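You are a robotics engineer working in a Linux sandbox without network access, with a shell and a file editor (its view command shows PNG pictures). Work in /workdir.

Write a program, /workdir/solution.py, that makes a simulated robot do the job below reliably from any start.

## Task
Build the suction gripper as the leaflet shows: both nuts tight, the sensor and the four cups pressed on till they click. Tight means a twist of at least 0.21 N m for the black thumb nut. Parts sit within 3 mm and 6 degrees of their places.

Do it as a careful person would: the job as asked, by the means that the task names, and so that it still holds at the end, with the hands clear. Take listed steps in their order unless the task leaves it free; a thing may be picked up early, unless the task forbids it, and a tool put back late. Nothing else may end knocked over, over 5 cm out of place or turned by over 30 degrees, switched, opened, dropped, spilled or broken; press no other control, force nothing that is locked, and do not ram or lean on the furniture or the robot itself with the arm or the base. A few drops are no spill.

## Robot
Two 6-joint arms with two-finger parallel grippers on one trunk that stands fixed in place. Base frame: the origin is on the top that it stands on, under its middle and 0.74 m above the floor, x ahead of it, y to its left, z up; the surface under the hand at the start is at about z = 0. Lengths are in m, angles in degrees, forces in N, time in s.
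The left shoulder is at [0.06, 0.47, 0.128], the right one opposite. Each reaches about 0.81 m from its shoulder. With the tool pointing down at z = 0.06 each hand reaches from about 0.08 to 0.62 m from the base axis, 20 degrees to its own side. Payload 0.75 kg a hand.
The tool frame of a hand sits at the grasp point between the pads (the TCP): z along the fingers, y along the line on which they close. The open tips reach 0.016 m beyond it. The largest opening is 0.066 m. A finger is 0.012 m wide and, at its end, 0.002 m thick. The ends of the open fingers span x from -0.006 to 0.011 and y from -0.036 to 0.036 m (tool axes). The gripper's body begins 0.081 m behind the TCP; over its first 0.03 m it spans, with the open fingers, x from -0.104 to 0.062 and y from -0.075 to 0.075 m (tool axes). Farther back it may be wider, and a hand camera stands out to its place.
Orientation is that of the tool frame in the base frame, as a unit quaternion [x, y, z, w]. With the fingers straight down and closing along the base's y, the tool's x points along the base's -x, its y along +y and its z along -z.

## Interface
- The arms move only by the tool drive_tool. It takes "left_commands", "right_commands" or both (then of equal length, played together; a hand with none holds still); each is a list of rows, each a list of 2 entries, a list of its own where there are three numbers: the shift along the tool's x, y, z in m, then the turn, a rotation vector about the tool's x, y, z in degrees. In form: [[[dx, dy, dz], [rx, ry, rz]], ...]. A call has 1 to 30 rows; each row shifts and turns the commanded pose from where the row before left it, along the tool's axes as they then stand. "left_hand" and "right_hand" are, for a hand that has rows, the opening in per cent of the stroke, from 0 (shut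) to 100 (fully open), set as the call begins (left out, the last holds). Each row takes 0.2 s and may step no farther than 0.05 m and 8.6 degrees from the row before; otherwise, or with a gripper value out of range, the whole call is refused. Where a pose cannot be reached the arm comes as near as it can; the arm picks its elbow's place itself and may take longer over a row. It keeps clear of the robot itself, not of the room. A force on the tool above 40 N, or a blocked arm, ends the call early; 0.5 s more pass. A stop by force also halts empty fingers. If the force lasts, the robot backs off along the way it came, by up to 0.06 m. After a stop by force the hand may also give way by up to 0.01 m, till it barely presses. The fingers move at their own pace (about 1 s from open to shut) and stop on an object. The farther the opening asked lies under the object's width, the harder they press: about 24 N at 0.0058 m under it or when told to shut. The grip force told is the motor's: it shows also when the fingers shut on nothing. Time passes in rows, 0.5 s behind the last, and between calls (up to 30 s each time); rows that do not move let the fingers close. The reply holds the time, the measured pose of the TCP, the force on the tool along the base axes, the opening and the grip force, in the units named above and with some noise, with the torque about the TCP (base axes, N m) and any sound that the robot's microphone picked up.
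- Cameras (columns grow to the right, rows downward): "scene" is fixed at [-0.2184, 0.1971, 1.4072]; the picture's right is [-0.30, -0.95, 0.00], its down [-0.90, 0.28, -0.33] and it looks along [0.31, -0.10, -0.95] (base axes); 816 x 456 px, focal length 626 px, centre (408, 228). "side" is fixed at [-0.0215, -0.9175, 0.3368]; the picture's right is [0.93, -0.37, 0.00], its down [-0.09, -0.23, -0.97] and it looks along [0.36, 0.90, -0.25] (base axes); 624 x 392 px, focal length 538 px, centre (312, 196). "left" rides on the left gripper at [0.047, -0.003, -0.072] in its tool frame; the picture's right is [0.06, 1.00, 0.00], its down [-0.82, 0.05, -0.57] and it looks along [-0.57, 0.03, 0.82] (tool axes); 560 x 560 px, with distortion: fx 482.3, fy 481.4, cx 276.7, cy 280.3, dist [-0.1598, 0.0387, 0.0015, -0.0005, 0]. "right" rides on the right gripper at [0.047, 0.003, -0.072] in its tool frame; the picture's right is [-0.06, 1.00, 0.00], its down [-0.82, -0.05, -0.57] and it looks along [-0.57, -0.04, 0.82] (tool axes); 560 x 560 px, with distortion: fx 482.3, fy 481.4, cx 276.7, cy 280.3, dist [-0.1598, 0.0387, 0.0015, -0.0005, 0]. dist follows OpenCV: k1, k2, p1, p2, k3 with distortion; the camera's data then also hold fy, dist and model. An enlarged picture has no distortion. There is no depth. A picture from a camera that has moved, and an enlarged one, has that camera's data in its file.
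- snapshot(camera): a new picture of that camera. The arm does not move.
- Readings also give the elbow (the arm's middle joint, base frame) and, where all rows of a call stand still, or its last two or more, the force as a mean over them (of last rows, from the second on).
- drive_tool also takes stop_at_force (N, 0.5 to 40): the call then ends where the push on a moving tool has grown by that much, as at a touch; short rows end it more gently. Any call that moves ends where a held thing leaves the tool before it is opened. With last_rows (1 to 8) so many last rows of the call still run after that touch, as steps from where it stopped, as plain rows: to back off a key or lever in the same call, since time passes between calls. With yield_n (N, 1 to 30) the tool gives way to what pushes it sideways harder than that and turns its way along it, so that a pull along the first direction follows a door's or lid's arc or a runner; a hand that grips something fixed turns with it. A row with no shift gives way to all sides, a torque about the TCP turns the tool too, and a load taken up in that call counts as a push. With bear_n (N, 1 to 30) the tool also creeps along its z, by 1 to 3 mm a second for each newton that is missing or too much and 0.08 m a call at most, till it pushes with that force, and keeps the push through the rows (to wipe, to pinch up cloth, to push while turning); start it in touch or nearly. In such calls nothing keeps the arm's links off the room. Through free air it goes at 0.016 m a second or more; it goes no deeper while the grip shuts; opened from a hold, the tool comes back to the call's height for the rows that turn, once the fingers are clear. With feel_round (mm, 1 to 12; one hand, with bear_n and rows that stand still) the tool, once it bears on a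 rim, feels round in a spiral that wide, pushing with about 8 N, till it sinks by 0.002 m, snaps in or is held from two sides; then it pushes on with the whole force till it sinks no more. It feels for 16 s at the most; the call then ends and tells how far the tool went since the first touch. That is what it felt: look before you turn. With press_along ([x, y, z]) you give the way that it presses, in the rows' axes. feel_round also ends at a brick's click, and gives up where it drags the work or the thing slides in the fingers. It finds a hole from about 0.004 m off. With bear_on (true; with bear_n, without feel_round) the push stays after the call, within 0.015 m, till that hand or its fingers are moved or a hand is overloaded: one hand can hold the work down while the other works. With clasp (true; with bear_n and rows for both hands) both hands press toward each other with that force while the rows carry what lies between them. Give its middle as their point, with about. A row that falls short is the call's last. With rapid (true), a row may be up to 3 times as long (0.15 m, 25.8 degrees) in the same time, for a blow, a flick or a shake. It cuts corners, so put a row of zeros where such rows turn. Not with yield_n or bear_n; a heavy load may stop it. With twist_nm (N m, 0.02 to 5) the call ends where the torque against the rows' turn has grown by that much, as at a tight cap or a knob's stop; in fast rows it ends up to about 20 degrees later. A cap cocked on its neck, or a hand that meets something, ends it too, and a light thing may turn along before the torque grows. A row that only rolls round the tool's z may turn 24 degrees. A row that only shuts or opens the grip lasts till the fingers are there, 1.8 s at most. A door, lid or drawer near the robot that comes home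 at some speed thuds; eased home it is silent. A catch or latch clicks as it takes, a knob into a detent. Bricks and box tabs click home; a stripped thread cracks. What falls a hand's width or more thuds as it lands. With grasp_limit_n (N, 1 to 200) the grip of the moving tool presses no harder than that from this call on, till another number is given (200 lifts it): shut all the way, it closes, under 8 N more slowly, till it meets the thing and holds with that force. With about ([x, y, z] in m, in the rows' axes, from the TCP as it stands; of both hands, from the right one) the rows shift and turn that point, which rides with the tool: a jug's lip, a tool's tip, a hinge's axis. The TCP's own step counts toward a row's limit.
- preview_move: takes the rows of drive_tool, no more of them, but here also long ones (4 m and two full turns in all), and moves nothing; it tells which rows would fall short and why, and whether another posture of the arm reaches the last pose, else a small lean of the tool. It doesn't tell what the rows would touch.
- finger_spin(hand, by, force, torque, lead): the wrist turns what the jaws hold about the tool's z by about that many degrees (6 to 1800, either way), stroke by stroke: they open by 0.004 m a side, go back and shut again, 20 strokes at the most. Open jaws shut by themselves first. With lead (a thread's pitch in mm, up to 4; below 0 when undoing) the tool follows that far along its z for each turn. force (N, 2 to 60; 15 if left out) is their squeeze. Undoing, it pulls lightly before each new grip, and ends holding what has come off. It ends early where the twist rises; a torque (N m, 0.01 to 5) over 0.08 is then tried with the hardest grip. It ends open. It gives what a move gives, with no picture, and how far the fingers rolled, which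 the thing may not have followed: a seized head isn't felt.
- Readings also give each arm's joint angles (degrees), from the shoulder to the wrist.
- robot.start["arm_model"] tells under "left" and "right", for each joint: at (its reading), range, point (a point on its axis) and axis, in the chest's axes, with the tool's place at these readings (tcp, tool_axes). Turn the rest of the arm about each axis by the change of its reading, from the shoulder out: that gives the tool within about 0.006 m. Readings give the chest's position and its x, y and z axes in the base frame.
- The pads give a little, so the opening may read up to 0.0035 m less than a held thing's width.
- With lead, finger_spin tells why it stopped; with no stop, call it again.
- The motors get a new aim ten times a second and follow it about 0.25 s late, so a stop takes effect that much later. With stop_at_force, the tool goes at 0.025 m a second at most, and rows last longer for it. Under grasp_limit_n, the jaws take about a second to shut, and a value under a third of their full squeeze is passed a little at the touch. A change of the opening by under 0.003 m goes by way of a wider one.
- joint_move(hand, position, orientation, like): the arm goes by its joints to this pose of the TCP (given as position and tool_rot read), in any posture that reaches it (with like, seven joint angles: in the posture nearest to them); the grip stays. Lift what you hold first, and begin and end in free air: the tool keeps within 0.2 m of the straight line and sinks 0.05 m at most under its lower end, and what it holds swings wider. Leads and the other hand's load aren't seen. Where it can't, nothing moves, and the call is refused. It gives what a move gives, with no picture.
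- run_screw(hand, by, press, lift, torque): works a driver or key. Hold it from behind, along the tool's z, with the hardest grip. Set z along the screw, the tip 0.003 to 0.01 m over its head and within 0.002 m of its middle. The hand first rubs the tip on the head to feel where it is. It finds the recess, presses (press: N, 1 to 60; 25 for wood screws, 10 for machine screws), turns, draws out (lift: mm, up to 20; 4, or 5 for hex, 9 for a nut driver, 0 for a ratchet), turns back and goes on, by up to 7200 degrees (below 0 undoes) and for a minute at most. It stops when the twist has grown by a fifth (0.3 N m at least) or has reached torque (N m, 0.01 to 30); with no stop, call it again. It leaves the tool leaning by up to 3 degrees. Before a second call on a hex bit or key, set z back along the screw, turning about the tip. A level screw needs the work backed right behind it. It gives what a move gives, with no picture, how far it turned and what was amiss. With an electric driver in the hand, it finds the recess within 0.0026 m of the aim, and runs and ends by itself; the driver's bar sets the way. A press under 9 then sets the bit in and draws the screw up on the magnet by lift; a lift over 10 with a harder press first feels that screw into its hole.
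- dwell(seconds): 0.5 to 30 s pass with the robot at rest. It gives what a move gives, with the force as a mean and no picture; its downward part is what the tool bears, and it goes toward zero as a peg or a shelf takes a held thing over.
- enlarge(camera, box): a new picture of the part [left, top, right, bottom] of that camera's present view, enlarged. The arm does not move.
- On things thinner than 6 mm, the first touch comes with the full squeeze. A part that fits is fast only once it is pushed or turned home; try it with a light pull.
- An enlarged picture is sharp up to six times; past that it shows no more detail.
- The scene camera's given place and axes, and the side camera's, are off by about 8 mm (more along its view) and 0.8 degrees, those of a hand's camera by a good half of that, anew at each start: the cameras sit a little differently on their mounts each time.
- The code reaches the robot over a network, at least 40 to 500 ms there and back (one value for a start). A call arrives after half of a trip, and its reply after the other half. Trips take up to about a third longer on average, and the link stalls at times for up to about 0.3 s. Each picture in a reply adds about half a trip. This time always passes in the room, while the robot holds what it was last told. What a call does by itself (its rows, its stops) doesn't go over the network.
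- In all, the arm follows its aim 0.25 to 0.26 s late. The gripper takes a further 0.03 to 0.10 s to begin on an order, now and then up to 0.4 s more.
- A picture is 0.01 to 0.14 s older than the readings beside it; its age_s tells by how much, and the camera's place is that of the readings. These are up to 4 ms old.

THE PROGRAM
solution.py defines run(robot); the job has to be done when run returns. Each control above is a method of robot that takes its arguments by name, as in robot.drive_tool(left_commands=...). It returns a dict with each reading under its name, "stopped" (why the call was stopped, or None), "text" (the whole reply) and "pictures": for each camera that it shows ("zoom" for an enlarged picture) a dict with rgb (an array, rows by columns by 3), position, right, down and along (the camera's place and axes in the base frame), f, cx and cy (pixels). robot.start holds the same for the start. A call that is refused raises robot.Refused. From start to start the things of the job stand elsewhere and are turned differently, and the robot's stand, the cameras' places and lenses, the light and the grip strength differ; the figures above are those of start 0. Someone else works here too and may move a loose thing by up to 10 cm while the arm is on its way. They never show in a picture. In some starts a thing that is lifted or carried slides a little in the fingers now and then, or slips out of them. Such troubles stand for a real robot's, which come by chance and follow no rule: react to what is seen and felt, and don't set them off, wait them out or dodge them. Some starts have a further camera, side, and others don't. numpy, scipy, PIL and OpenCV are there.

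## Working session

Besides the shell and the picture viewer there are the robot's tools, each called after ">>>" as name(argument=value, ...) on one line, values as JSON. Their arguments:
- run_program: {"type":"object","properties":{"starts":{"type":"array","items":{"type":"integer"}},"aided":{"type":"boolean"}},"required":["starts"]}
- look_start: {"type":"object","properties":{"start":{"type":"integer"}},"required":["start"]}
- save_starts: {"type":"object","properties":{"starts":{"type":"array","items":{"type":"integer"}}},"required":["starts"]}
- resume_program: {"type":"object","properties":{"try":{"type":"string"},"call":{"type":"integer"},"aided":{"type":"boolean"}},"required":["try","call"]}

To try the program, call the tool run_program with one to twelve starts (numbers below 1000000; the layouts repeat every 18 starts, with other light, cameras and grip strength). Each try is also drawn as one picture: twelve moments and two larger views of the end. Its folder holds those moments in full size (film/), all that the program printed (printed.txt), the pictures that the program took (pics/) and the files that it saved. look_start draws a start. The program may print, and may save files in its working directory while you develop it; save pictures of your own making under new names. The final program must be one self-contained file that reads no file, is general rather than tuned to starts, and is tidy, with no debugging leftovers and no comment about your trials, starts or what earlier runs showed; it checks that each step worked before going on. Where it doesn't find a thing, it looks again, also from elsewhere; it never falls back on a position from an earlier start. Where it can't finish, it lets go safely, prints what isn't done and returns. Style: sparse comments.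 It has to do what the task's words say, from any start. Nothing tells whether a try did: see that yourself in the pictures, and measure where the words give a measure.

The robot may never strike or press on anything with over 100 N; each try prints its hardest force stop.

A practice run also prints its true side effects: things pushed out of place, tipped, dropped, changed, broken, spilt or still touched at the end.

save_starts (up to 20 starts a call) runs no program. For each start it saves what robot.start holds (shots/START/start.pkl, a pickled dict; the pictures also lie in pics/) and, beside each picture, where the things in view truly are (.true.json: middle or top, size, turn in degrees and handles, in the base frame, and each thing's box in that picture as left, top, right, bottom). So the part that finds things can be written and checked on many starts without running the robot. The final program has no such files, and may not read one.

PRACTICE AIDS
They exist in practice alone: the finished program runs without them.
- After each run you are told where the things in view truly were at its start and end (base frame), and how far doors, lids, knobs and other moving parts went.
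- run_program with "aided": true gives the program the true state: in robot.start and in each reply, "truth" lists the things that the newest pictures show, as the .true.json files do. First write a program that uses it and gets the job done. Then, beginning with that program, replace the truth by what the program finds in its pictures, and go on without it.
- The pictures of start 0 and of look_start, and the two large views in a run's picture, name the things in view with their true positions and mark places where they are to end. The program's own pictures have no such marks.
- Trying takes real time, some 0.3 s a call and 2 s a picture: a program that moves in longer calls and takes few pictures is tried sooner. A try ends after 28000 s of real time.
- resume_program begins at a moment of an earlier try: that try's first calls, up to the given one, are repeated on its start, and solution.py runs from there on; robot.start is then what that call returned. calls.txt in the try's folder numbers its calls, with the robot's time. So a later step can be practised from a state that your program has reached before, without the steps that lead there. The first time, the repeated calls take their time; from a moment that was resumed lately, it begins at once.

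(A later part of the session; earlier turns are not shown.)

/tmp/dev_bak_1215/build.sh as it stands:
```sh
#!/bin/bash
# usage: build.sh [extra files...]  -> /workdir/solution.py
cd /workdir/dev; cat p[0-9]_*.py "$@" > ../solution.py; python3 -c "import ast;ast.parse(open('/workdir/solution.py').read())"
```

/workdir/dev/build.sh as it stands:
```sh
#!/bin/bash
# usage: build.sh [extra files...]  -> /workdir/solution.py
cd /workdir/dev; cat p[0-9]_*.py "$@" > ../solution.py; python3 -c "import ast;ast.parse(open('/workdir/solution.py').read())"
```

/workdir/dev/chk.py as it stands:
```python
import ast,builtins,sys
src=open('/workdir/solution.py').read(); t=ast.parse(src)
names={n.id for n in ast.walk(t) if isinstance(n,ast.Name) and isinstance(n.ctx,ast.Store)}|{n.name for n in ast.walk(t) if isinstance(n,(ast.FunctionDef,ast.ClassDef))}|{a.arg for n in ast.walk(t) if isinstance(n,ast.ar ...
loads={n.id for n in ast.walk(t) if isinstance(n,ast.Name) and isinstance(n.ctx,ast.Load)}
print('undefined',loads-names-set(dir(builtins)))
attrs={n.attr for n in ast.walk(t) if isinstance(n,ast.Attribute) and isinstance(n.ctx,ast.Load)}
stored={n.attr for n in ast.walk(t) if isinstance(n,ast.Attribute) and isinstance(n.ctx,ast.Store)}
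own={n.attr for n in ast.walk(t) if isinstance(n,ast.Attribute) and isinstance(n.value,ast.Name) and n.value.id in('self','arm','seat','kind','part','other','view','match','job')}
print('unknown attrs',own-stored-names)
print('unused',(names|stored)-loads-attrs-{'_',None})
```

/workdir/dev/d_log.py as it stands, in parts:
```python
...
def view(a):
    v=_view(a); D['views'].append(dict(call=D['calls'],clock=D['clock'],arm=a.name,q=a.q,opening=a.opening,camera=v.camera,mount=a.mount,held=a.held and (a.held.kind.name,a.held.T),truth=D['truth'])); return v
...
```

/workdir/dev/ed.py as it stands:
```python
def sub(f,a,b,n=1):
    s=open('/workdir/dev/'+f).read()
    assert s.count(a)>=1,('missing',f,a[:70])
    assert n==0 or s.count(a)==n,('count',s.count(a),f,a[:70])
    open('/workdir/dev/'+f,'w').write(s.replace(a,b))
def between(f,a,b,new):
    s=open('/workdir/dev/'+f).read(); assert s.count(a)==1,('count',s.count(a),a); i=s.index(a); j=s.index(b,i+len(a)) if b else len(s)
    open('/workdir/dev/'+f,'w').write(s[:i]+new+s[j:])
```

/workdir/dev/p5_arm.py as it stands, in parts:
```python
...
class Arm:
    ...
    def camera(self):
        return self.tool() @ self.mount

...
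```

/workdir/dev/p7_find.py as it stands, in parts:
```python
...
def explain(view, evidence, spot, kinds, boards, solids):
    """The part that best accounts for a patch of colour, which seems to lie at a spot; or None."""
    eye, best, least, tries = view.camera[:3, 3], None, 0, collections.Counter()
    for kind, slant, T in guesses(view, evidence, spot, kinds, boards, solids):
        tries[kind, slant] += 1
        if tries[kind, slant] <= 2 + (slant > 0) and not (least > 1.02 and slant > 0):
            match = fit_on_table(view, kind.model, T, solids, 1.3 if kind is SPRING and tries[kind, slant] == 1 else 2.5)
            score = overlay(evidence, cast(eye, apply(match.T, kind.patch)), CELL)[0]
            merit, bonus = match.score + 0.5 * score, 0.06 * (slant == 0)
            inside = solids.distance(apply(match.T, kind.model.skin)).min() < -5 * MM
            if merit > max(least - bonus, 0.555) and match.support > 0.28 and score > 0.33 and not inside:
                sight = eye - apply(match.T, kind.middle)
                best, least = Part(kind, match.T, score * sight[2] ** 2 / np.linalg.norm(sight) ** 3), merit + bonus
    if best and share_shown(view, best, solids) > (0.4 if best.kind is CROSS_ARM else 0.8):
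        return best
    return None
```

```bash
cd /workdir/dev; cat p8_cell.py; cat d_log.py
```

```text
# ---------------------------------------------------------------- the table as last seen

PARKING = (0.30, 0.42, 0.29)
PLACES = np.array([p for p in itertools.product(np.arange(-0.025, 0.6, 0.025), np.arange(-0.525, 0.54, 0.025), [0.0])])


class Seat:
    """A place for a part on the body, or on the part in another seat."""

    def __init__(self, kind, offset, host=None):
        self.kind, self.offset, self.host = kind, offset, host
        self.filled = self.done = False

    def pose(self):
        return self.offset if self.host is None else self.host.pose() @ self.offset


def leaflet_steps():
    arms = [Seat(CROSS_ARM, pose(about_z(90 * DEG), (x, 0, 0.06))) for x in (-0.07, 0.07)]
    return [arms, [Seat(NUT, shift(x, 0, 0.076)) for x in (-0.07, 0.07)], [Seat(SENSOR, shift(z=0.062))],
            *([Seat(kind, shift(x, 0, z), arm) for arm in arms for x in (-0.07, 0.07)]
              for kind, z in ((SPRING, 0.016), (CUP, 0.045)))]


def solids_of(things):
    return sum((model.solids.moved(T) for model, T in things), Solids())


def upright(T, height=0.0):
    return pose(about_z(bearing(T[:3, 0])), (*T[:2, 3], height))


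class Cell:
    """The arms, and what their cameras have seen of the things round them."""

    def __init__(self, robot):
        self.robot, self.ear = robot, Ear()
        self.arms = [Arm(robot, self.ear, "left"), Arm(robot, self.ear, "right")]
        self.steps = leaflet_steps()
        self.seats = sum(self.steps, [])
        self.calibration = self.leaflet = None
        self.boards, self.loose = [], []
        self.last_seen = dict.fromkeys(KINDS, np.array([0.3, 0, 0]))

    def body(self):
        return self.calibration.body()

    def assembly(self, seats):
        model = Model(BODY.spacing).join(BODY, np.eye(4))
        for seat in seats:
            model.join(seat.kind.model, seat.pose(), edges=seat.kind is CROSS_ARM)
        return model

    def fill(self, seat, filled=True):
        seat.filled = filled
        self.calibration.model = self.assembly(seat for seat in self.seats if seat.filled)

    def fixtures(self):
        return [(STAND, np.eye(4)), (LEAFLET, self.leaflet), (self.calibration.model, self.body())]

    def things(self, without=None):
        return self.fixtures() + self.boards + [(part.kind.model, part.T) for part in self.loose if part is not without]

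    def room(self, arm, without=None, extra=()):
        other = self.arms[arm is self.arms[0]]
        points = [apply(T, model.skin) for model, T in [*self.things(without), *extra]]
        points.append(apply(other.tool(self.parking(other)), HAND_SKIN))
        return Room(arm, np.vstack(points), solids_of(self.fixtures()), max(0.61, self.leaflet[0, 3] + 0.1))

    def parking(self, arm):
        return backward(pose(tool_frame(-12 * DEG * arm.side), np.multiply(PARKING, (1, arm.side, 1))), arm.shoulder)

    def move(self, arm, goal, opening=None):
        """Takes an arm to a posture by a free way, once the other one is parked."""
        other = self.arms[arm is self.arms[0]]
        if np.abs(other.q - self.parking(other)).max() > 5 * DEG:
            self.travel(other, self.parking(other))
        other.aim = None
        self.travel(arm, goal, opening)

    def travel(self, arm, goal, opening=None):
        if not in_range(goal):
            raise Trouble("out of reach")
        arm.travel(self.room(arm).route(goal, max(arm.opening, opening or 0)), opening=opening)
        if np.linalg.norm(arm.tool()[:3, 3] - arm.tool(goal)[:3, 3]) > 15 * MM:
            raise Trouble("the %s arm did not arrive" % arm.name)

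    def look_at(self, point, distance, arms=None, opening=WIDEST, **wishes):
        """Brings the handiest camera over a point and takes a picture."""
        choices = [(self.room(arm).viewpoint(point, distance, **wishes), arm) for arm in arms or self.arms]
        choices = [(choice, arm) for choice, arm in choices if choice]
        if not choices:
            raise Trouble("no clear view")
        (_, q), arm = min(choices, key=lambda c: c[0][0] + 2 * np.linalg.norm(point - c[1].shoulder)
                          + 0.5 * np.linalg.norm(point - c[1].tool()[:3, 3]))
        self.move(arm, q, opening)
        return arm, arm.view()

    def scene(self):
        return View(self.ear.hear(self.robot.snapshot(camera="scene"))["pictures"]["scene"])

    def set_up(self):
        """Parks the arms, finds the body and the leaflet, and calibrates both arms on the body."""
        for arm in self.arms:
            arm.take_aim(self.parking(arm))
        scene, views = self.scene(), []
        self.leaflet = scan([scene], LEAFLET, (0.38, 0.72), (-0.25, 0.25), np.arange(-12, 13, 2) * DEG, 5 * MM)[0][1]
        seen = scan([scene], BODY, (0.05, 0.55), (-0.3, 0.3), np.arange(0, 180, 6) * DEG, 5 * MM)[0][1]
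        self.calibration = Calibration(self.arms, np.r_[seen[:2, 3], bearing(seen[:3, 0])])
        for arm in self.arms:
            for swing, tilt, opening in ((0, 0, WIDEST), (45, 25, 0.035), (-50, 0, WIDEST)):
                top = self.body()[:3, 3] + 0.1 * Z
                _, view = self.look_at(top, 0.21, [arm], opening, tilt=tilt * DEG,
                                       azimuth=bearing(top - arm.shoulder) + swing * DEG)
                arm.see_fingers(view)
                arm.mask_fingers(view)
                self.calibration.observe(arm, view)
                self.note_table(arm, view)
                views.append((arm, arm.q, view))
        for arm, q, view in views:
            view.camera = arm.tool(q) @ arm.mount
        x, y = (self.leaflet + self.body() - seen)[:2, 3]
        self.leaflet = scan([view for *_, view in views], LEAFLET, (x - 0.055, x + 0.03), (y - 0.025, y + 0.025),
                            bearing(self.leaflet[:3, 0]) + np.arange(-4, 5, 2) * DEG, 3 * MM)[0][1]

    def note_table(self, arm, view):
        """Gathers the table's colour as this arm's camera renders it."""
        pixels = view.pixels(PLACES)
        seen = view.shows(pixels) & ~solids_of(self.fixtures()).hide(view.camera[:3, 3], PLACES)
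        columns, rows = pixels[seen].astype(int).T
        arm.table_tones += list(tones(view)[1:, rows, columns].T)

    def sweep(self, middle, distance=0.37):
        """Pictures that cover the table, the places nearest a point first."""
        solids = solids_of(self.fixtures())
        places = PLACES + 0.02 * Z
        places = places[solids.distance(places) > 0.015]
        places = places[(places[:, 0] < self.leaflet[0, 3] - 0.09) | (np.abs(places[:, 1] - self.leaflet[1, 3]) > 0.21)]
        while len(places) > 10:
            crowd = spatial.cKDTree(places).query_ball_point(places, 0.15, return_length=True)
            point = places[(crowd * np.exp(-2 * np.linalg.norm(places - middle, axis=1))).argmax()]
            places = places[np.linalg.norm(places - point, axis=1) > 0.16 * distance]
            try:
                arm, view = self.look_at(point, distance)
            except Trouble:
                continue
            arm.mask_fingers(view)
            eye = view.camera[:3, 3]
            covered = (np.hypot(*(places - eye)[:, :2].T) < eye[2]) & ~solids.hide(eye, places)
            for offset in 0.02 * circle(4):
                covered &= view.shows(view.pixels(places + offset))
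            places, middle = places[~covered], point
            yield arm, view

    def explore(self):
        """Looks over the whole table for the boards and the parts."""
        views = list(self.sweep(np.array([0.3, -0.45, 0])))
        for arm, view in views:
            self.note_table(arm, view)
        evidence = sum(on_map(view, self.signs(arm, view)["board"], BOARD) for arm, view in views)
        evidence /= sum(on_map(view, 1, BOARD) for _, view in views) + 0.2
        for model, T in self.fixtures()[1:]:
            evidence[footprint(apply(T, model.skin))] = 0
        self.boards = []
        for model, T in find_boards(evidence * on_table(GRID)):
            self.boards.append((model, max((T, T @ pose(about_z(np.pi))), key=lambda turned: sum(
                self.fit_board(view, model, turned)[1] for _, view in views))))
        for arm, view in views:
            self.survey(arm, view)

    def search(self, kind):
        """Looks about, from afar and then from closer by, till a part of this kind shows up."""
        for distance in (0.34, 0.26):
            for arm, view in self.sweep(self.last_seen[kind], distance):
                self.survey(arm, view)
                for part in [part for part in self.loose if part.kind is kind]:
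                    if part in self.loose and self.inspect(part) and part.kind is kind:
                        return [part]
        raise Hopeless("no %s is to be found" % kind.name)

    def signs(self, arm, view):
        return colours(view, np.median(arm.table_tones, 0))

    def fit_board(self, view, model, T):
        """A board's pose as this view has it, and the number of its edge points that bear it out."""
        match = fit_on_table(view, model, T, solids_of(self.fixtures()), 3, 1.5)
        good = match.count > 90 and match.support > 0.3
        return upright(match.T) if good else T, match.count * match.support

    def survey(self, arm, view):
        """Brings the list of loose parts up to date with a picture."""
        self.boards = [(model, self.fit_board(view, model, T)[0]) for model, T in self.boards]
        signs, solids = self.signs(arm, view), solids_of(self.fixtures() + self.boards)
        found = find_parts(view, signs, self.boards, solids)
        solids += solids_of((part.kind.model, part.T) for part in found)
        unseen = list(self.loose)
        for new in found:
            twins = [old for old in unseen if old.kind.colour == new.kind.colour and old.gap(new.middle()) < 4 * MM]
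            if twins:
                old = min(twins, key=lambda old: np.linalg.norm(old.middle() - new.middle()))
                unseen.remove(old)
                if new.quality > 0.7 * old.quality:
                    old.kind, old.T, old.quality = new.kind, new.T, new.quality
            else:
                self.loose.append(new)
        eye = view.camera[:3, 3]
        for old in unseen:
            if np.hypot(*(old.middle() - eye)[:2]) < eye[2] and share_shown(view, old, solids) > 0.9:
                evidence = on_map(view, signs[old.kind.colour])
                if overlay(evidence, cast(eye, apply(old.T, old.kind.patch)), 5 * MM)[0] < 0.15:
                    self.forget(old)

    def forget(self, part):
        self.loose.remove(part)
        self.last_seen[part.kind] = part.middle()

    def inspect(self, part, arm=None):
        """Takes a close look at a part, or two that agree if it does not stand; tells whether it is still there."""
        axes = []
        for swing in (0, 70, -70, 140):
            part.quality = 0.0
            azimuth = bearing(part.middle() - (arm or self.arms[int(part.middle()[1] < 0)]).shoulder) + swing * DEG
            arm, view = self.look_at(part.middle(), 0.25 if part.kind is CROSS_ARM else 0.2, arm and [arm],
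                                     azimuth=azimuth, tilt=(-4 + 10 * len(axes)) * DEG)
            arm.mask_fingers(view)
            self.survey(arm, view)
            if part not in self.loose:
                return False
            if part.quality:
                axis = part.T[:3, 2]
                if axis[2] > 0.97 or any((abs if part.kind is SPRING else float)(axis @ other) > 0.97 for other in axes):
                    return True
                axes.append(axis)
        if not part.quality:
            self.forget(part)
        return part in self.loose

    def free_spots(self, part):
        """Roomy places on the table: the handiest for each arm, and for both."""
        points = np.vstack([apply(T, model.skin) for model, T in self.things()])
        room = spatial.cKDTree(points[points[:, 2] < 0.2, :2]).query(PLACES[:, :2])[0]
        room *= solids_of(self.things()).distance(PLACES + 5 * MM * Z) > 0
        room -= np.ptp(part.kind.patch[:, 0]) / 2
        spans = np.array([np.linalg.norm((PLACES - arm.shoulder)[:, :2], axis=1) for arm in self.arms])
        merit = np.where(room > 0.025, np.minimum(room, 0.09), -9) - 0.05 * np.linalg.norm(PLACES - part.middle(), axis=1)
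        merit -= np.maximum(np.abs(PLACES[:, 1]) - 0.45, 0) + np.maximum(PLACES[:, 0] - 0.52, 0) + np.maximum(0.08 - PLACES[:, 0], 0)
        spots = []
        for awkward in [*np.abs(spans - 0.37) * 0.3] * 2 + [np.maximum(spans.max(0) - 0.5, 0)] * 2:
            best = (merit - awkward).argmax()
            if merit[best] > -1:
                spots.append(PLACES[best])
                merit = np.where(np.linalg.norm(PLACES - PLACES[best], axis=1) < 0.06, -9, merit)
        return spots


import pickle, glob, time, traceback, sys, io
np.set_printoptions(suppress=True, linewidth=200, precision=1)
D=dict(clock=0.0,calls=0,depth=0,T=None,views=[],replies=[],truth=[],stats=collections.Counter())
CAP=2500
LOG=open('log.txt','w')
def say(*a): print(f"{D['clock']:6.1f}"+' '*(1+D['depth']),*a,file=LOG,flush=True)
def show(x):
    if isinstance(x,Part): return f"{x.kind.name}@{(x.middle()/MM).round()} lean {lean(x.T)/DEG:.0f}"
    if isinstance(x,Seat): return f"seat:{x.kind.name}{(x.pose()[:2,3]/MM).round()}"
    if isinstance(x,Reach): return f"<{x.arm.name} grip {x.grip.angle/DEG:.0f} cost {x.cost:.1f} tilt {180-lean(x.tool)/DEG:.0f} at {(x.tool[:3,3]/MM).round()} lean {lean(x.tool@x.grip.G)/DEG:.0f} way {x.way[2]:.1f}>"
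    if isinstance(x,Arm): return x.name
    if isinstance(x,Kind): return x.name
    if isinstance(x,Match): return f"M({x.support:.2f},{x.count},{x.x@x.x:.0f},{getattr(x,'good','')})"
    if isinstance(x,(tuple,list)): return '('+', '.join(map(show,x))+')' if len(x)<5 else '[..]'
    if isinstance(x,np.ndarray): return str((x[:3,3] if x.ndim==2 else x)/MM)
    if isinstance(x,View): return 'view'
    return str(x)
def traced(cls,name,before=True,after=None):
    f=getattr(cls,name)
    def g(self,*a,**k):
        if before: say(name,*map(show,a))
        D['depth']+=1; t=time.process_time()
        try: r=f(self,*a,**k)
        except Exception as e:
            if not getattr(e,'said',0):
                e.said=1; say('!!',name,repr(e),[f'{x.name}:{x.lineno}' for x in traceback.extract_tb(e.__traceback__) if x.name!='g'][-3:])
                if not(name=='look_at'): D['stats'][str(e)[:30]]+=1
            raise
        finally: D['depth']-=1
        if after: after(self,r,*a,**k)
        elif r is not None: say('=',name,show(r),f'{time.process_time()-t:.0f}s')
        return r
    setattr(cls,name,g)
for n in 'fetch plan inspect grasp put set_aside fit review screw_down push_home recover search make_room find_body set_up finish tighten'.split(): traced(Job,n)
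traced(Job,'explore',after=lambda s,r:(say('loose',*map(show,sorted(s.loose,key=lambda p:p.kind.name))),say('boards',[(T[:2,3]/MM,round(bearing(T[:3,0])/DEG)) for m,T in s.boards]),D['stats'].update({'found%d'%len(s.loose):1})))
traced(Job,'look_at',False,lambda *a,**k:0); traced(Job,'travel',False,lambda *a,**k:0)
traced(Job,'sight',False,lambda s,r,*a,**k:D.update(T=r.copy() if r is not None else D['T']))
traced(Job,'let_go',False,lambda s,r,*a:D.update(T=None))
traced(Job,'measure',False,lambda s,r,seat,*a:say('measure',None if r is None else difference(r,seat.pose())/POSE_UNITS))
traced(Job,'centre_on',False,lambda s,r,arm,T:say('nut',r[:3,3]/MM,'off',(apply(arm.tool(),11*MM*Z)-r[:3,3])/MM,[(t['centre'],t['yaw']) for t in D['seen'] if 'body' in t['name']]))
traced(Job,'grasp',False,lambda s,r,p,reach:r and say('held',round(reach.arm.opening/MM,1),difference(reach.arm.held.T,reach.grip.G)/POSE_UNITS))
traced(Calibration,'observe',False,lambda s,r,*a,**k:say('observe',show(r)))
def foot(name):
    def after(a,r,*x,**k):
        if D['T'] is not None and a.held:
            W=a.tool()@a.held.T; f=min((W[:3,3],apply(W,a.held.kind.height*Z)),key=lambda p:p[2])
            say(name,(f-D['T'][:3,3])/MM-a.held.kind.travel/MM*Z,f'lean {min(lean(W),np.pi-lean(W))/DEG:.1f}',x[0] if name=='press' else '')
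            if name=='feel_round': D['stats']['feel '+a.held.kind.name]+=1
    return after
for n in('stroke','settle','feel_round','press'): traced(Arm,n,False,foot(n))
traced(Arm,'roll',False,lambda a,r,ang,pace=1,**k:(k or abs(ang)<0.03) and say('r',round(ang/DEG),a.twist,round(a.opening/MM,1)))
_see=Arm.see_held
def see_held(a,v):
    T=a.held.T; r=_see(a,v); say('in hand',r,show(D['match']),difference(a.held.T,T)/POSE_UNITS); return r
Arm.see_held=see_held
_locate=locate
def locate(*a):
    D['match']=m=_locate(*a); return m
_view=Arm.view
def view(a):
    v=_view(a); D['views'].append(dict(call=D['calls'],clock=D['clock'],arm=a.name,q=a.q,opening=a.opening,camera=v.camera,mount=a.mount,held=a.held and (a.held.kind.name,a.held.T),truth=D['truth'])); return v
Arm.view=view
class Spy:
    def __init__(s,r): s.r=r; s.start=r.start; s.Refused=r.Refused
    def __getattr__(s,k):
        def f(**a):
            if D['clock']>CAP and not D.get('capped'): D['capped']=1; raise Hopeless('CAP')
            r=getattr(s.r,k)(**a); D['calls']+=1; D['clock']=r.get('clock',D['clock']); D['truth']=r.get('truth',[]); D['seen']=D['truth'] or D.get('seen',[])
            if r.get('heard'): say('heard',r['heard'])
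            if r.get('stopped'): say('stopped',r['stopped'][:70], 'twist_nm' in a and (r['left_torque'][2],r['right_torque'][2]) or '')
            if k!='snapshot': D['replies'].append((D['calls'],k,{x:(len(y) if 'commands' in x else y) for x,y in a.items()},{x:y for x,y in r.items() if x not in('text','pictures','truth')}))
            return r
        return f
class Saver(pickle.Pickler):
    def persistent_id(s,o):
        if isinstance(o,Spy): return 'robot'
        if isinstance(o,(type,Model,Kind)):
            for k,v in globals().items():
                if v is o: return k
class Loader(pickle.Unpickler):
    def persistent_load(s,k): return D['robot'] if k=='robot' else globals()[k]
_complete=Job.complete
def complete(s,seat):
    s.robot.dwell(seconds=0.5); Saver(open(f"state_{D['clock']:.2f}.pkl",'wb')).dump((s.__dict__,D['calls'])); say('=====',show(seat),'call',D['calls']); _complete(s,seat)
Job.complete=complete
_run=run
def run(robot):
    D['robot']=spy=Spy(robot); t=time.process_time()
    if robot.start['clock']>1:
        state,D['calls']=Loader(open(sorted(glob.glob(f"/workdir/runs/*/state_{robot.start['clock']:.2f}.pkl"))[-1],'rb')).load()
        Job.set_up=Job.explore=lambda s:0; Job.__init__=lambda s,r:s.__dict__.update(state)
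    try: _run(spy)
    except Exception: say(traceback.format_exc()); print('CRASH',traceback.format_exc()[-300:])
    finally: pickle.dump(D['views'],open('views.pkl','wb')); pickle.dump(D['replies'],open('replies.pkl','wb')); print(dict(D['stats']),f'cpu {time.process_time()-t:.0f}')
```

```bash
cd /workdir/dev; cat p9_job.py
```

```text
# ---------------------------------------------------------------- the job

RELAY_COST = 2.5
CLEAR = 40 * MM
TIGHT = 0.21
PINCHED = 26 * MM
FINGERTIP = (4.6, 0, 17)


def prices(reaches):
    return np.array([reach.cost + reach.grip.cost / 2 if reach else np.inf for reach in reaches])


def cheapest(reaches, what):
    if not any(reaches):
        raise Trouble("no way to reach " + what)
    return reaches[prices(reaches).argmin()]


class Job(Cell):
    def build(self):
        self.set_up()
        self.explore()
        for step in self.steps:
            while not all(seat.done for seat in step):
                stock = [part.middle() for part in self.loose if part.kind is step[0].kind] or [np.zeros(3)]
                self.complete(max((seat for seat in step if not seat.done),
                                  key=lambda seat: np.linalg.norm(self.place(seat)[:3, 3] - np.mean(stock, 0))))

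    def complete(self, seat):
        for attempt in range(7):
            try:
                if attempt:
                    self.recover()
                if not seat.filled:
                    self.fit(self.fetch(seat), seat)
                if seat.kind not in CLICKING or self.unlatched():
                    self.review(seat)
                if seat.kind is NUT:
                    self.screw_down(seat)
                self.secure(seat)
                seat.done = True
                return
            except (Trouble, self.robot.Refused) as trouble:
                reason = trouble
        raise Hopeless("%s: %s" % (seat.kind.name, reason))

    def place(self, seat):
        return self.body() @ seat.pose()

    def reaches(self, kind, T, grips, without=None, focus=None, arms=None):
        rooms = [self.room(arm, without) for arm in arms or self.arms]
        return [room.reach(kind, T, grip, focus) for room in rooms for grip in grips]

    def plan(self, seat, parts):
        """Chooses a part and a way to take it; also tells how to set it down, if it cannot go straight to the seat."""
        kind = seat.kind
        ends = prices(self.reaches(kind, self.place(seat), kind.grips, focus=self.body()[:3, 3]))
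        ends += np.tile(kind.fitting_costs, 2)
        picks = [self.reaches(kind, part.T, kind.grips, part) for part in parts]
        taking = np.array([prices(pick) + 2 * part.failures for part, pick in zip(parts, picks)])
        part = parts[taking.min(1).argmin()]
        stops, risks, onward, via = [], [], ends, np.full((1, len(ends)), np.inf)
        for slant in kind.leans[kind.leans < 2]:
            if (taking + onward).min() < taking.min() + ends.min() + RELAY_COST * (1 + (slant > 0)) + 0.5:
                break
            for spot, attitude in itertools.product(self.free_spots(part), kind.attitudes(8)):
                if attitude[0] == slant:
                    stops.append(self.reaches(kind, kind.resting(spot, *attitude), kind.grips))
                    risks.append(RELAY_COST + 1.5 * (slant > 0))
            table = np.array([prices(stop) for stop in stops]).reshape(-1, len(ends))
            for _ in range(3 * bool(stops)):
                via = table + ((table + onward).min(1) + risks)[:, None]
                onward = np.minimum(ends, via.min(0))
        index, hold = np.unravel_index((taking + onward).argmin(), taking.shape)
        if not np.isfinite(taking[index, hold] + onward[hold]):
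            return parts[index], None, None
        return parts[index], picks[index][hold], stops[via[:, hold].argmin()][hold] if onward[hold] < ends[hold] else None

    def fetch(self, seat):
        """Gets a part into a hand that can take it to the seat, by way of the table if need be."""
        kind = seat.kind
        for _ in range(9):
            parts = [part for part in self.loose if part.kind is kind] or self.search(kind)
            part, pick, _ = self.plan(seat, parts)
            if not self.inspect(part, pick and pick.arm) or part.kind is not kind:
                continue
            _, pick, drop = self.plan(seat, [part])
            if not pick:
                self.make_room(part)
            elif self.grasp(part, pick):
                if not drop:
                    return pick.arm
                self.put(drop)
        raise Trouble("could not get hold of one")

    def make_room(self, part):
        """Sets aside the nearest part that can be taken."""
        for other in sorted(self.loose, key=lambda other: other.gap(part.middle())):
            if other is not part and other.gap(part.middle()) < 0.09 and self.inspect(other):
                picks = self.reaches(other.kind, other.T, other.kind.grips, other)
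                if any(picks):
                    pick = cheapest(picks, "it")
                    if self.grasp(other, pick):
                        self.set_aside(pick.arm)
                    return
        raise Trouble("no room to take it")

    def grasp(self, part, reach):
        """Takes a part up; tells False if it is no longer where it was seen."""
        arm, kind, point = reach.arm, part.kind, reach.grip.point
        part.failures += 1
        self.move(arm, arm.joints(shift(*CLEAR * reach.way) @ reach.tool), reach.opening)
        view = arm.view()
        arm.mask_fingers(view)
        match = fit_on_table(view, kind.model, part.T @ reach.spin, solids_of(self.things(part)), 2.5, 4)
        if match.support < 0.26 or match.x @ match.x > 20:
            return False
        tool = match.T @ inverse(reach.grip.G)
        if reach.way[2] > 0.99:
            arm.approach(tool, point, 20 * MM, 1.5 * MM)
        else:
            arm.line(shift(*22 * MM * reach.way) @ tool, 6 * MM)
            arm.settle(shift(*22 * MM * reach.way) @ tool, point, 0, 1.5 * MM)
        arm.stroke(tool, point, 1.5 * MM * reach.way, 3 * MM, learn=0.5)
        if np.linalg.norm(arm.settle(tool, point, 0, 1 * MM, tries=4)) > 4.5 * MM:
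            self.draw_back(arm, reach.way)
            raise Trouble("something is in the way of the fingers")
        arm.relax(3, opening=0, grasp_limit_n=200)
        if not -4.5 * MM < arm.opening - reach.grip.width < 2 * MM:
            self.let_go(arm, reach.opening, reach.way)
            raise Trouble("the fingers did not close on it")
        self.loose.remove(part)
        # The closing fingers centre the part and square it between them.
        error = shift(*-point) @ inverse(arm.tool()) @ tool @ shift(*point)
        arm.held = Part(kind, nudge(reach.grip.G, difference(error, np.eye(4)) * (1, 0, 1, 0, 1, 0), point))
        arm.grip = reach.grip
        self.draw_back(arm, reach.way)
        self.check_hold(arm, arm.view())
        return True

    def draw_back(self, arm, way=Z, length=CLEAR):
        if way[2] > 0.99:
            arm.stroke(arm.tool(), PAD, length * way, 4 * MM)
        else:
            arm.line(shift(*length * way) @ arm.tool(), 4 * MM)

    def let_go(self, arm, opening, way=Z):
        arm.rest(2, opening=opening)
        arm.held = None
        self.draw_back(arm, way)

    def check_hold(self, arm, view):
        if arm.opening < arm.grip.width / 3:
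            raise Trouble("it has slipped out")
        if not arm.see_held(view):
            raise Trouble("it has shifted in the fingers")

    def put(self, reach):
        """Sets the held part on the table."""
        arm, kind, T = reach.arm, reach.arm.held.kind, reach.tool @ reach.grip.G
        self.move(arm, arm.joints(shift(*CLEAR * reach.way) @ reach.tool))
        arm.see_held(arm.view())
        tool = T @ inverse(arm.held.T)
        arm.approach(tool, PAD, 6 * MM, 2.5 * MM)
        arm.stroke(tool, PAD, -1.5 * MM * Z, 1.5 * MM)
        self.loose.append(Part(kind, T))
        self.let_go(arm, reach.opening, reach.way)

    def set_aside(self, arm):
        kind = arm.held.kind
        spots = self.free_spots(Part(kind, arm.tool() @ arm.held.T))
        for arm.held.T, slant in itertools.product((arm.held.T, arm.grip.G), kind.leans):
            drops = [drop for spot in spots for attitude in kind.attitudes(8) if attitude[0] == slant
                     for drop in self.reaches(kind, kind.resting(spot, *attitude), [arm.grip._replace(G=arm.held.T)], arms=[arm])]
            if any(drops):
                return self.put(cheapest(drops, "the table"))
        raise Trouble("no place to set it down")

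    def sight(self, arm, seat, free=True):
        """Measures the held part and the seat in one picture; gives the seat's pose, or None."""
        view = arm.view()
        self.check_hold(arm, view)
        arm.mask_fingers(view)
        match = self.calibration.observe(arm, view, arm.in_hand(), learn=free)
        return arm.camera() @ match.T @ seat.pose() if match.good else None

    def fit(self, arm, seat):
        """Takes the held part to its seat, slides it on, and presses it if it is one that clicks."""
        kind, latched = seat.kind, self.ear.latched
        reach = cheapest(self.reaches(kind, self.place(seat), [arm.grip._replace(G=arm.held.T)],
                                      focus=self.body()[:3, 3], arms=[arm]), "its seat")
        over = arm.joints(shift(z=kind.travel + 25 * MM) @ reach.tool)
        self.move(arm, self.room(arm).raised(over, reach.tool[2, 3] + 0.15 - seat.pose()[2, 3]))
        self.calibration.loosen(1 * MM, 0.7 * DEG)
        T = self.sight(arm, seat)
        if T is None:
            raise Trouble("the body is not where it was")

        def look(free):
            seen = self.sight(arm, seat, free)
            T[:] = T if seen is None else seen

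        def goal(height=0.0):
            return shift(z=height) @ T @ reach.spin @ inverse(arm.held.T)

        def foot():
            return (arm.held.T @ inverse(reach.spin))[:3, 3]

        def miss():
            return apply(arm.tool(), foot()) - T[:3, 3]

        def reached(depth):
            return self.ear.latched > latched or miss()[2] < kind.travel - depth and np.hypot(*miss()[:2]) < 3.2 * MM

        def sink(depth, least):
            if not reached(least):
                arm.stroke(goal(), foot(), (kind.travel - depth) * Z, 1.5 * MM)
                if kind is SPRING:
                    look(False)
            if not reached(least):
                arm.feel_round(4 * MM)
                if self.ear.latched == latched:
                    look(False)
            return reached(least)

        upright_at = 27 * MM * (kind is SPRING)
        for _ in range(5):
            arm.approach(goal(upright_at), foot(), kind.travel - upright_at + 14 * MM, 2.5 * MM)
            look(True)
            arm.stroke(goal(), foot(), (kind.travel + 4 * MM) * Z, learn=0.5)
            arm.settle(goal(), foot(), kind.travel + 4 * MM, 0.55 * MM)
            if sink(6 * MM, 2 * MM) and (kind is not SPRING or sink(18 * MM, 12 * MM)):
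                break
            self.draw_back(arm, length=max(kind.travel - miss()[2], 0) + 18 * MM)
        else:
            raise Trouble("it does not go on")
        if kind is not NUT and self.ear.latched == latched:
            arm.stroke(goal(), foot(), (2 if kind is SPRING else -2) * MM * Z, 2 * MM)
        if kind is CROSS_ARM:
            for angle in (2, -2, 3.5, -3.5):
                if miss()[2] > 2.5 * MM:
                    arm.stroke(nudge(goal(), np.r_[0, 0, 0, Z * angle * DEG], T[:3, 3]), foot(), -2 * MM * Z)
        self.fill(seat)
        self.last_seen[kind] = T[:3, 3] * (1, 1, 0)
        if kind in CLICKING:
            self.press_till_click(arm, foot(), (6, 9, 11.5, 14))
        self.let_go(arm, reach.opening)

    def unlatched(self):
        return sum(seat.filled and seat.kind in CLICKING for seat in self.seats) > self.ear.latched

    def press_till_click(self, arm, point, forces):
        latched = self.ear.latched
        for force in forces:
            if self.unlatched() and self.ear.latched == latched:
                arm.press(force, point)

    def secure(self, seat):
        """Presses on the parts that click, the nearest first, till each one has clicked and stayed."""
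        for other in sorted(self.seats, key=lambda other: np.linalg.norm((other.pose() - seat.pose())[:3, 3])):
            if other.filled and other.kind in CLICKING and self.unlatched():
                self.push_home(other)
        if self.unlatched():
            raise Trouble("no click")

    def push_home(self, seat):
        """Presses on a part's top with the shut fingers."""
        pokes = grips(0, seat.kind.height / MM, range(-40, 41, 10), FINGERTIP)
        reach = cheapest(self.reaches(seat.kind, shift(z=4 * MM) @ self.place(seat), pokes, focus=self.body()[:3, 3]), "its top")
        arm, point = reach.arm, reach.grip.point
        self.move(arm, arm.joints(shift(z=30 * MM) @ reach.tool), 0)
        view = arm.view()
        arm.mask_fingers(view)
        self.calibration.observe(arm, view)
        tool = self.place(seat) @ reach.spin @ inverse(reach.grip.G)
        arm.approach(tool, point, 4 * MM, 1 * MM)
        arm.stroke(tool, point, -3 * MM * Z)
        self.press_till_click(arm, point, (5, 8, 11, 14, 17, 20))
        self.draw_back(arm)

    def measure(self, seat, view, body, lift=0.0):
        """The pose of a seat's part in the body's frame, if it shows there; body is the body's pose in the view."""
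        others = self.assembly(other for other in self.seats if other.filled and other is not seat)
        T = body @ shift(z=lift) @ seat.pose()
        modes = np.kron(np.eye(2), T[:3, :3]) * (0.8, 0.8, 3, 1.5, 1.5, 2) * POSE_UNITS
        match = locate(view, seat.kind.model, T, modes, others.solids.moved(body))
        return inverse(body) @ match.T if match.support > 0.27 else None

    def review(self, seat, screwed=False):
        """Checks by a picture that a part sits in its seat; a nut may stand higher till it is screwed down."""
        lift, play = (4 * MM, 6.5) if seat.kind is NUT and not screwed else (0, 5 if seat.kind is SPRING else 3)
        for swing in (0, 60, -60):
            top = apply(self.place(seat), (seat.kind.height + 14 * MM) * Z)
            arm = min(self.arms, key=lambda arm: np.linalg.norm(top - arm.shoulder))
            arm, view = self.look_at(top, 0.17, [arm], azimuth=bearing(top - arm.shoulder) + swing * DEG, tilt=18 * DEG)
            arm.mask_fingers(view)
            body = self.calibration.observe(arm, view)
            T = self.measure(seat, view, body.T, lift) if body.good else None
            if T is not None:
                miss = np.abs(difference(T, shift(z=lift) @ seat.pose()))
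                if (miss < (3, 3, play, 6, 6, 6) * POSE_UNITS).all():
                    if seat.kind is CROSS_ARM:
                        seat.offset = upright(T, seat.offset[2, 3])
                        self.fill(seat)
                    return
        self.fill(seat, False)
        raise Trouble("it is not in its seat")

    def centre_on(self, arm, T):
        """Finds the nut near T and brings the tool onto its axis, with the open fingers round its head."""
        view = arm.view()
        arm.mask_fingers(view)
        for across in (1.5, 7):
            match = max((fit_on_table(view, KNOB, pose(about_z(a * DEG), T[:3, 3]), Solids(), across, 6) for a in (0, 15)),
                        key=lambda match: match.score)
            if match.support > 0.35:
                break
        else:
            raise Trouble("the nut is out of sight")
        point = 11 * MM * Z
        R = turn(np.cross(arm.tool()[:3, 2], -Z)) @ arm.tool()[:3, :3]
        tool = pose(R, match.T[:3, 3] + 10 * MM * Z - R @ point)
        gap = np.abs(difference(tool, arm.tool()))
        if gap[2] > 10 * MM:
            arm.approach(tool, point, 2 * MM, 1 * MM)
        elif (gap > np.repeat([2, 1.2], 3) * POSE_UNITS).any():
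            arm.stroke(tool, point, learn=0.5)
        arm.settle(tool, point, 0, 0.8 * MM, 1.5 * MM, tries=5)
        return match.T

    def spin(self, arm, pace, idle):
        """Turns the pinched nut on by one stroke, noting the twist of its free run; tells whether it resists."""
        for _ in range(3):
            reply = arm.roll(min(90 * DEG, 135 * DEG - arm.q[5]), pace, twist_nm=0.12)
            if reply["stopped"] or arm.twist > np.median(idle) + 0.15 or arm.opening < PINCHED:
                return True
            idle.append(arm.twist)
        return False

    def tighten(self, arm, friction):
        """Twists on in small steps; tells whether the nut has borne well over what makes it tight."""
        twists = [0] * 5
        while len(twists) < 27 and arm.opening > PINCHED:
            arm.roll(1.5 * DEG)
            twists.append(arm.twist - friction)
            if np.mean(twists[-2:]) > 1.45 * TIGHT or np.mean(twists[-6:]) > 1.2 * TIGHT:
                return True
            if len(twists) > 14 and np.mean(twists[-4:]) < 0.3 * TIGHT:
                break
        return False

    def screw_down(self, seat):
        """Spins a nut down stroke by stroke and tightens it."""
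        T = shift(z=5 * MM) @ self.place(seat)
        self.fill(seat, False)
        reaches = self.reaches(NUT, T, NUT.grips[:1], focus=self.body()[:3, 3])
        self.fill(seat)
        reach = cheapest(reaches, "the nut")
        arm, loose, idle = reach.arm, 44 * MM, [0.05]
        self.move(arm, np.r_[arm.joints(shift(z=27 * MM) @ reach.tool)[:5], -135 * DEG], loose)
        self.calibration.loosen(4 * MM, 4 * DEG)
        bottom, down = self.place(seat)[2, 3], np.array([0, 1, 0, 0, 0, 0])
        for _ in range(18):
            T = self.centre_on(arm, T)
            rest = T[2, 3] - bottom
            arm.send([arm.lead(arm.q + down * 0.25 * DEG * (rest > 6.9 * MM), down)] * 4, opening=0, grasp_limit_n=200)
            start = arm.q[5]
            if self.spin(arm, (20 if rest > 2.2 * MM else 7) * DEG, idle) and arm.opening > PINCHED:
                if rest > 3.5 * MM:
                    arm.roll(max(start - arm.q[5], -120 * DEG))
                elif self.tighten(arm, max(np.median(idle), 0.04)):
                    break
            if arm.opening > PINCHED:
                arm.rest(2, opening=loose)
            else:
                self.let_go(arm, loose)
            arm.roll(-45 * DEG * ((arm.q[5] + 160 * DEG) // (45 * DEG)))
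        else:
            raise Trouble("the nut does not get tight")
        self.let_go(arm, loose)
        self.review(seat, screwed=True)
        self.review(min(self.steps[0], key=lambda under: abs(under.offset[0, 3] - seat.offset[0, 3])))

    def recover(self):
        """Gets the hands clear and empty, and makes sure where the body stands."""
        for arm in self.arms:
            self.free_hand(arm)
        self.find_body()

    def free_hand(self, arm):
        arm.rest(opening=None if arm.held or arm.opening < 3 * MM else arm.opening + 8 * MM)
        if arm.held and arm.opening < arm.grip.width / 3:
            self.last_seen[arm.held.kind], arm.held = arm.tool()[:3, 3] * (1, 1, 0), None
        if self.room(arm).slack(arm.q, arm.opening) < 10 * MM:
            self.draw_back(arm)
        if arm.held:
            self.set_aside(arm)

    def find_body(self):
        for attempt in range(4):
            if attempt:
                for arm in self.arms:
                    self.travel(arm, self.parking(arm))
                x, y, yaw = self.calibration.x[-3:]
                seen = scan([self.scene()], self.calibration.model, (x - 0.13, x + 0.13), (y - 0.13, y + 0.13),
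                            yaw + np.arange(-90, 90, 4) * DEG, 4 * MM)[0][1]
                self.calibration.x[-3:] = *seen[:2, 3], bearing(seen[:3, 0])
            self.calibration.loosen(*((18 * MM, 3 * DEG) if attempt else (5 * MM, 4 * DEG)))
            arm, view = self.look_at(self.body()[:3, 3] + 0.08 * Z, 0.25, tilt=8 * attempt * DEG)
            arm.mask_fingers(view)
            if self.calibration.observe(arm, view).good:
                return
        raise Trouble("the body is not to be found")

    def finish(self):
        """Leaves the hands empty and clear, and tells what is not done."""
        for arm in self.arms:
            try:
                self.free_hand(arm)
                self.travel(arm, self.parking(arm))
            except (Trouble, self.robot.Refused) as trouble:
                print("The %s hand is not parked: %s" % (arm.name, trouble))
        left = collections.Counter(seat.kind.name for seat in self.seats if not (seat.done and seat.filled))
        print("Not done: " + ", ".join("%d x %s" % (n, name) for name, n in left.items()) if left else "Done.")


def run(robot):
    job = Job(robot)
    try:
        job.build()
    except (Trouble, Hopeless, robot.Refused) as trouble:
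        print("Stopped:", trouble)
    job.finish()
```

```bash
cd /workdir/dev; python3 - <<'E'
from ed import *
sub('p7_find.py',"    eye, best, least, tries = view.camera[:3, 3], None, 0, collections.Counter()\n","    eye, best, least, tries = view.camera[:3, 3], None, 0, collections.Counter()\n    enough = 0.555 if eye[2] < 0.27 else 0.6\n")
sub('p7_find.py',"max(least - bonus, 0.555)","max(least - bonus, enough)")
E
./build.sh d_log.py; python3 chk.py
```

```text
undefined set()
unknown attrs set()
unused {'optimize', '__getattr__', '__init__', 'X', 'io', 'persistent_id', 'persistent_load', 'sys', '__add__', 'said', 'ndimage', 'sums', 'wrap'}
```

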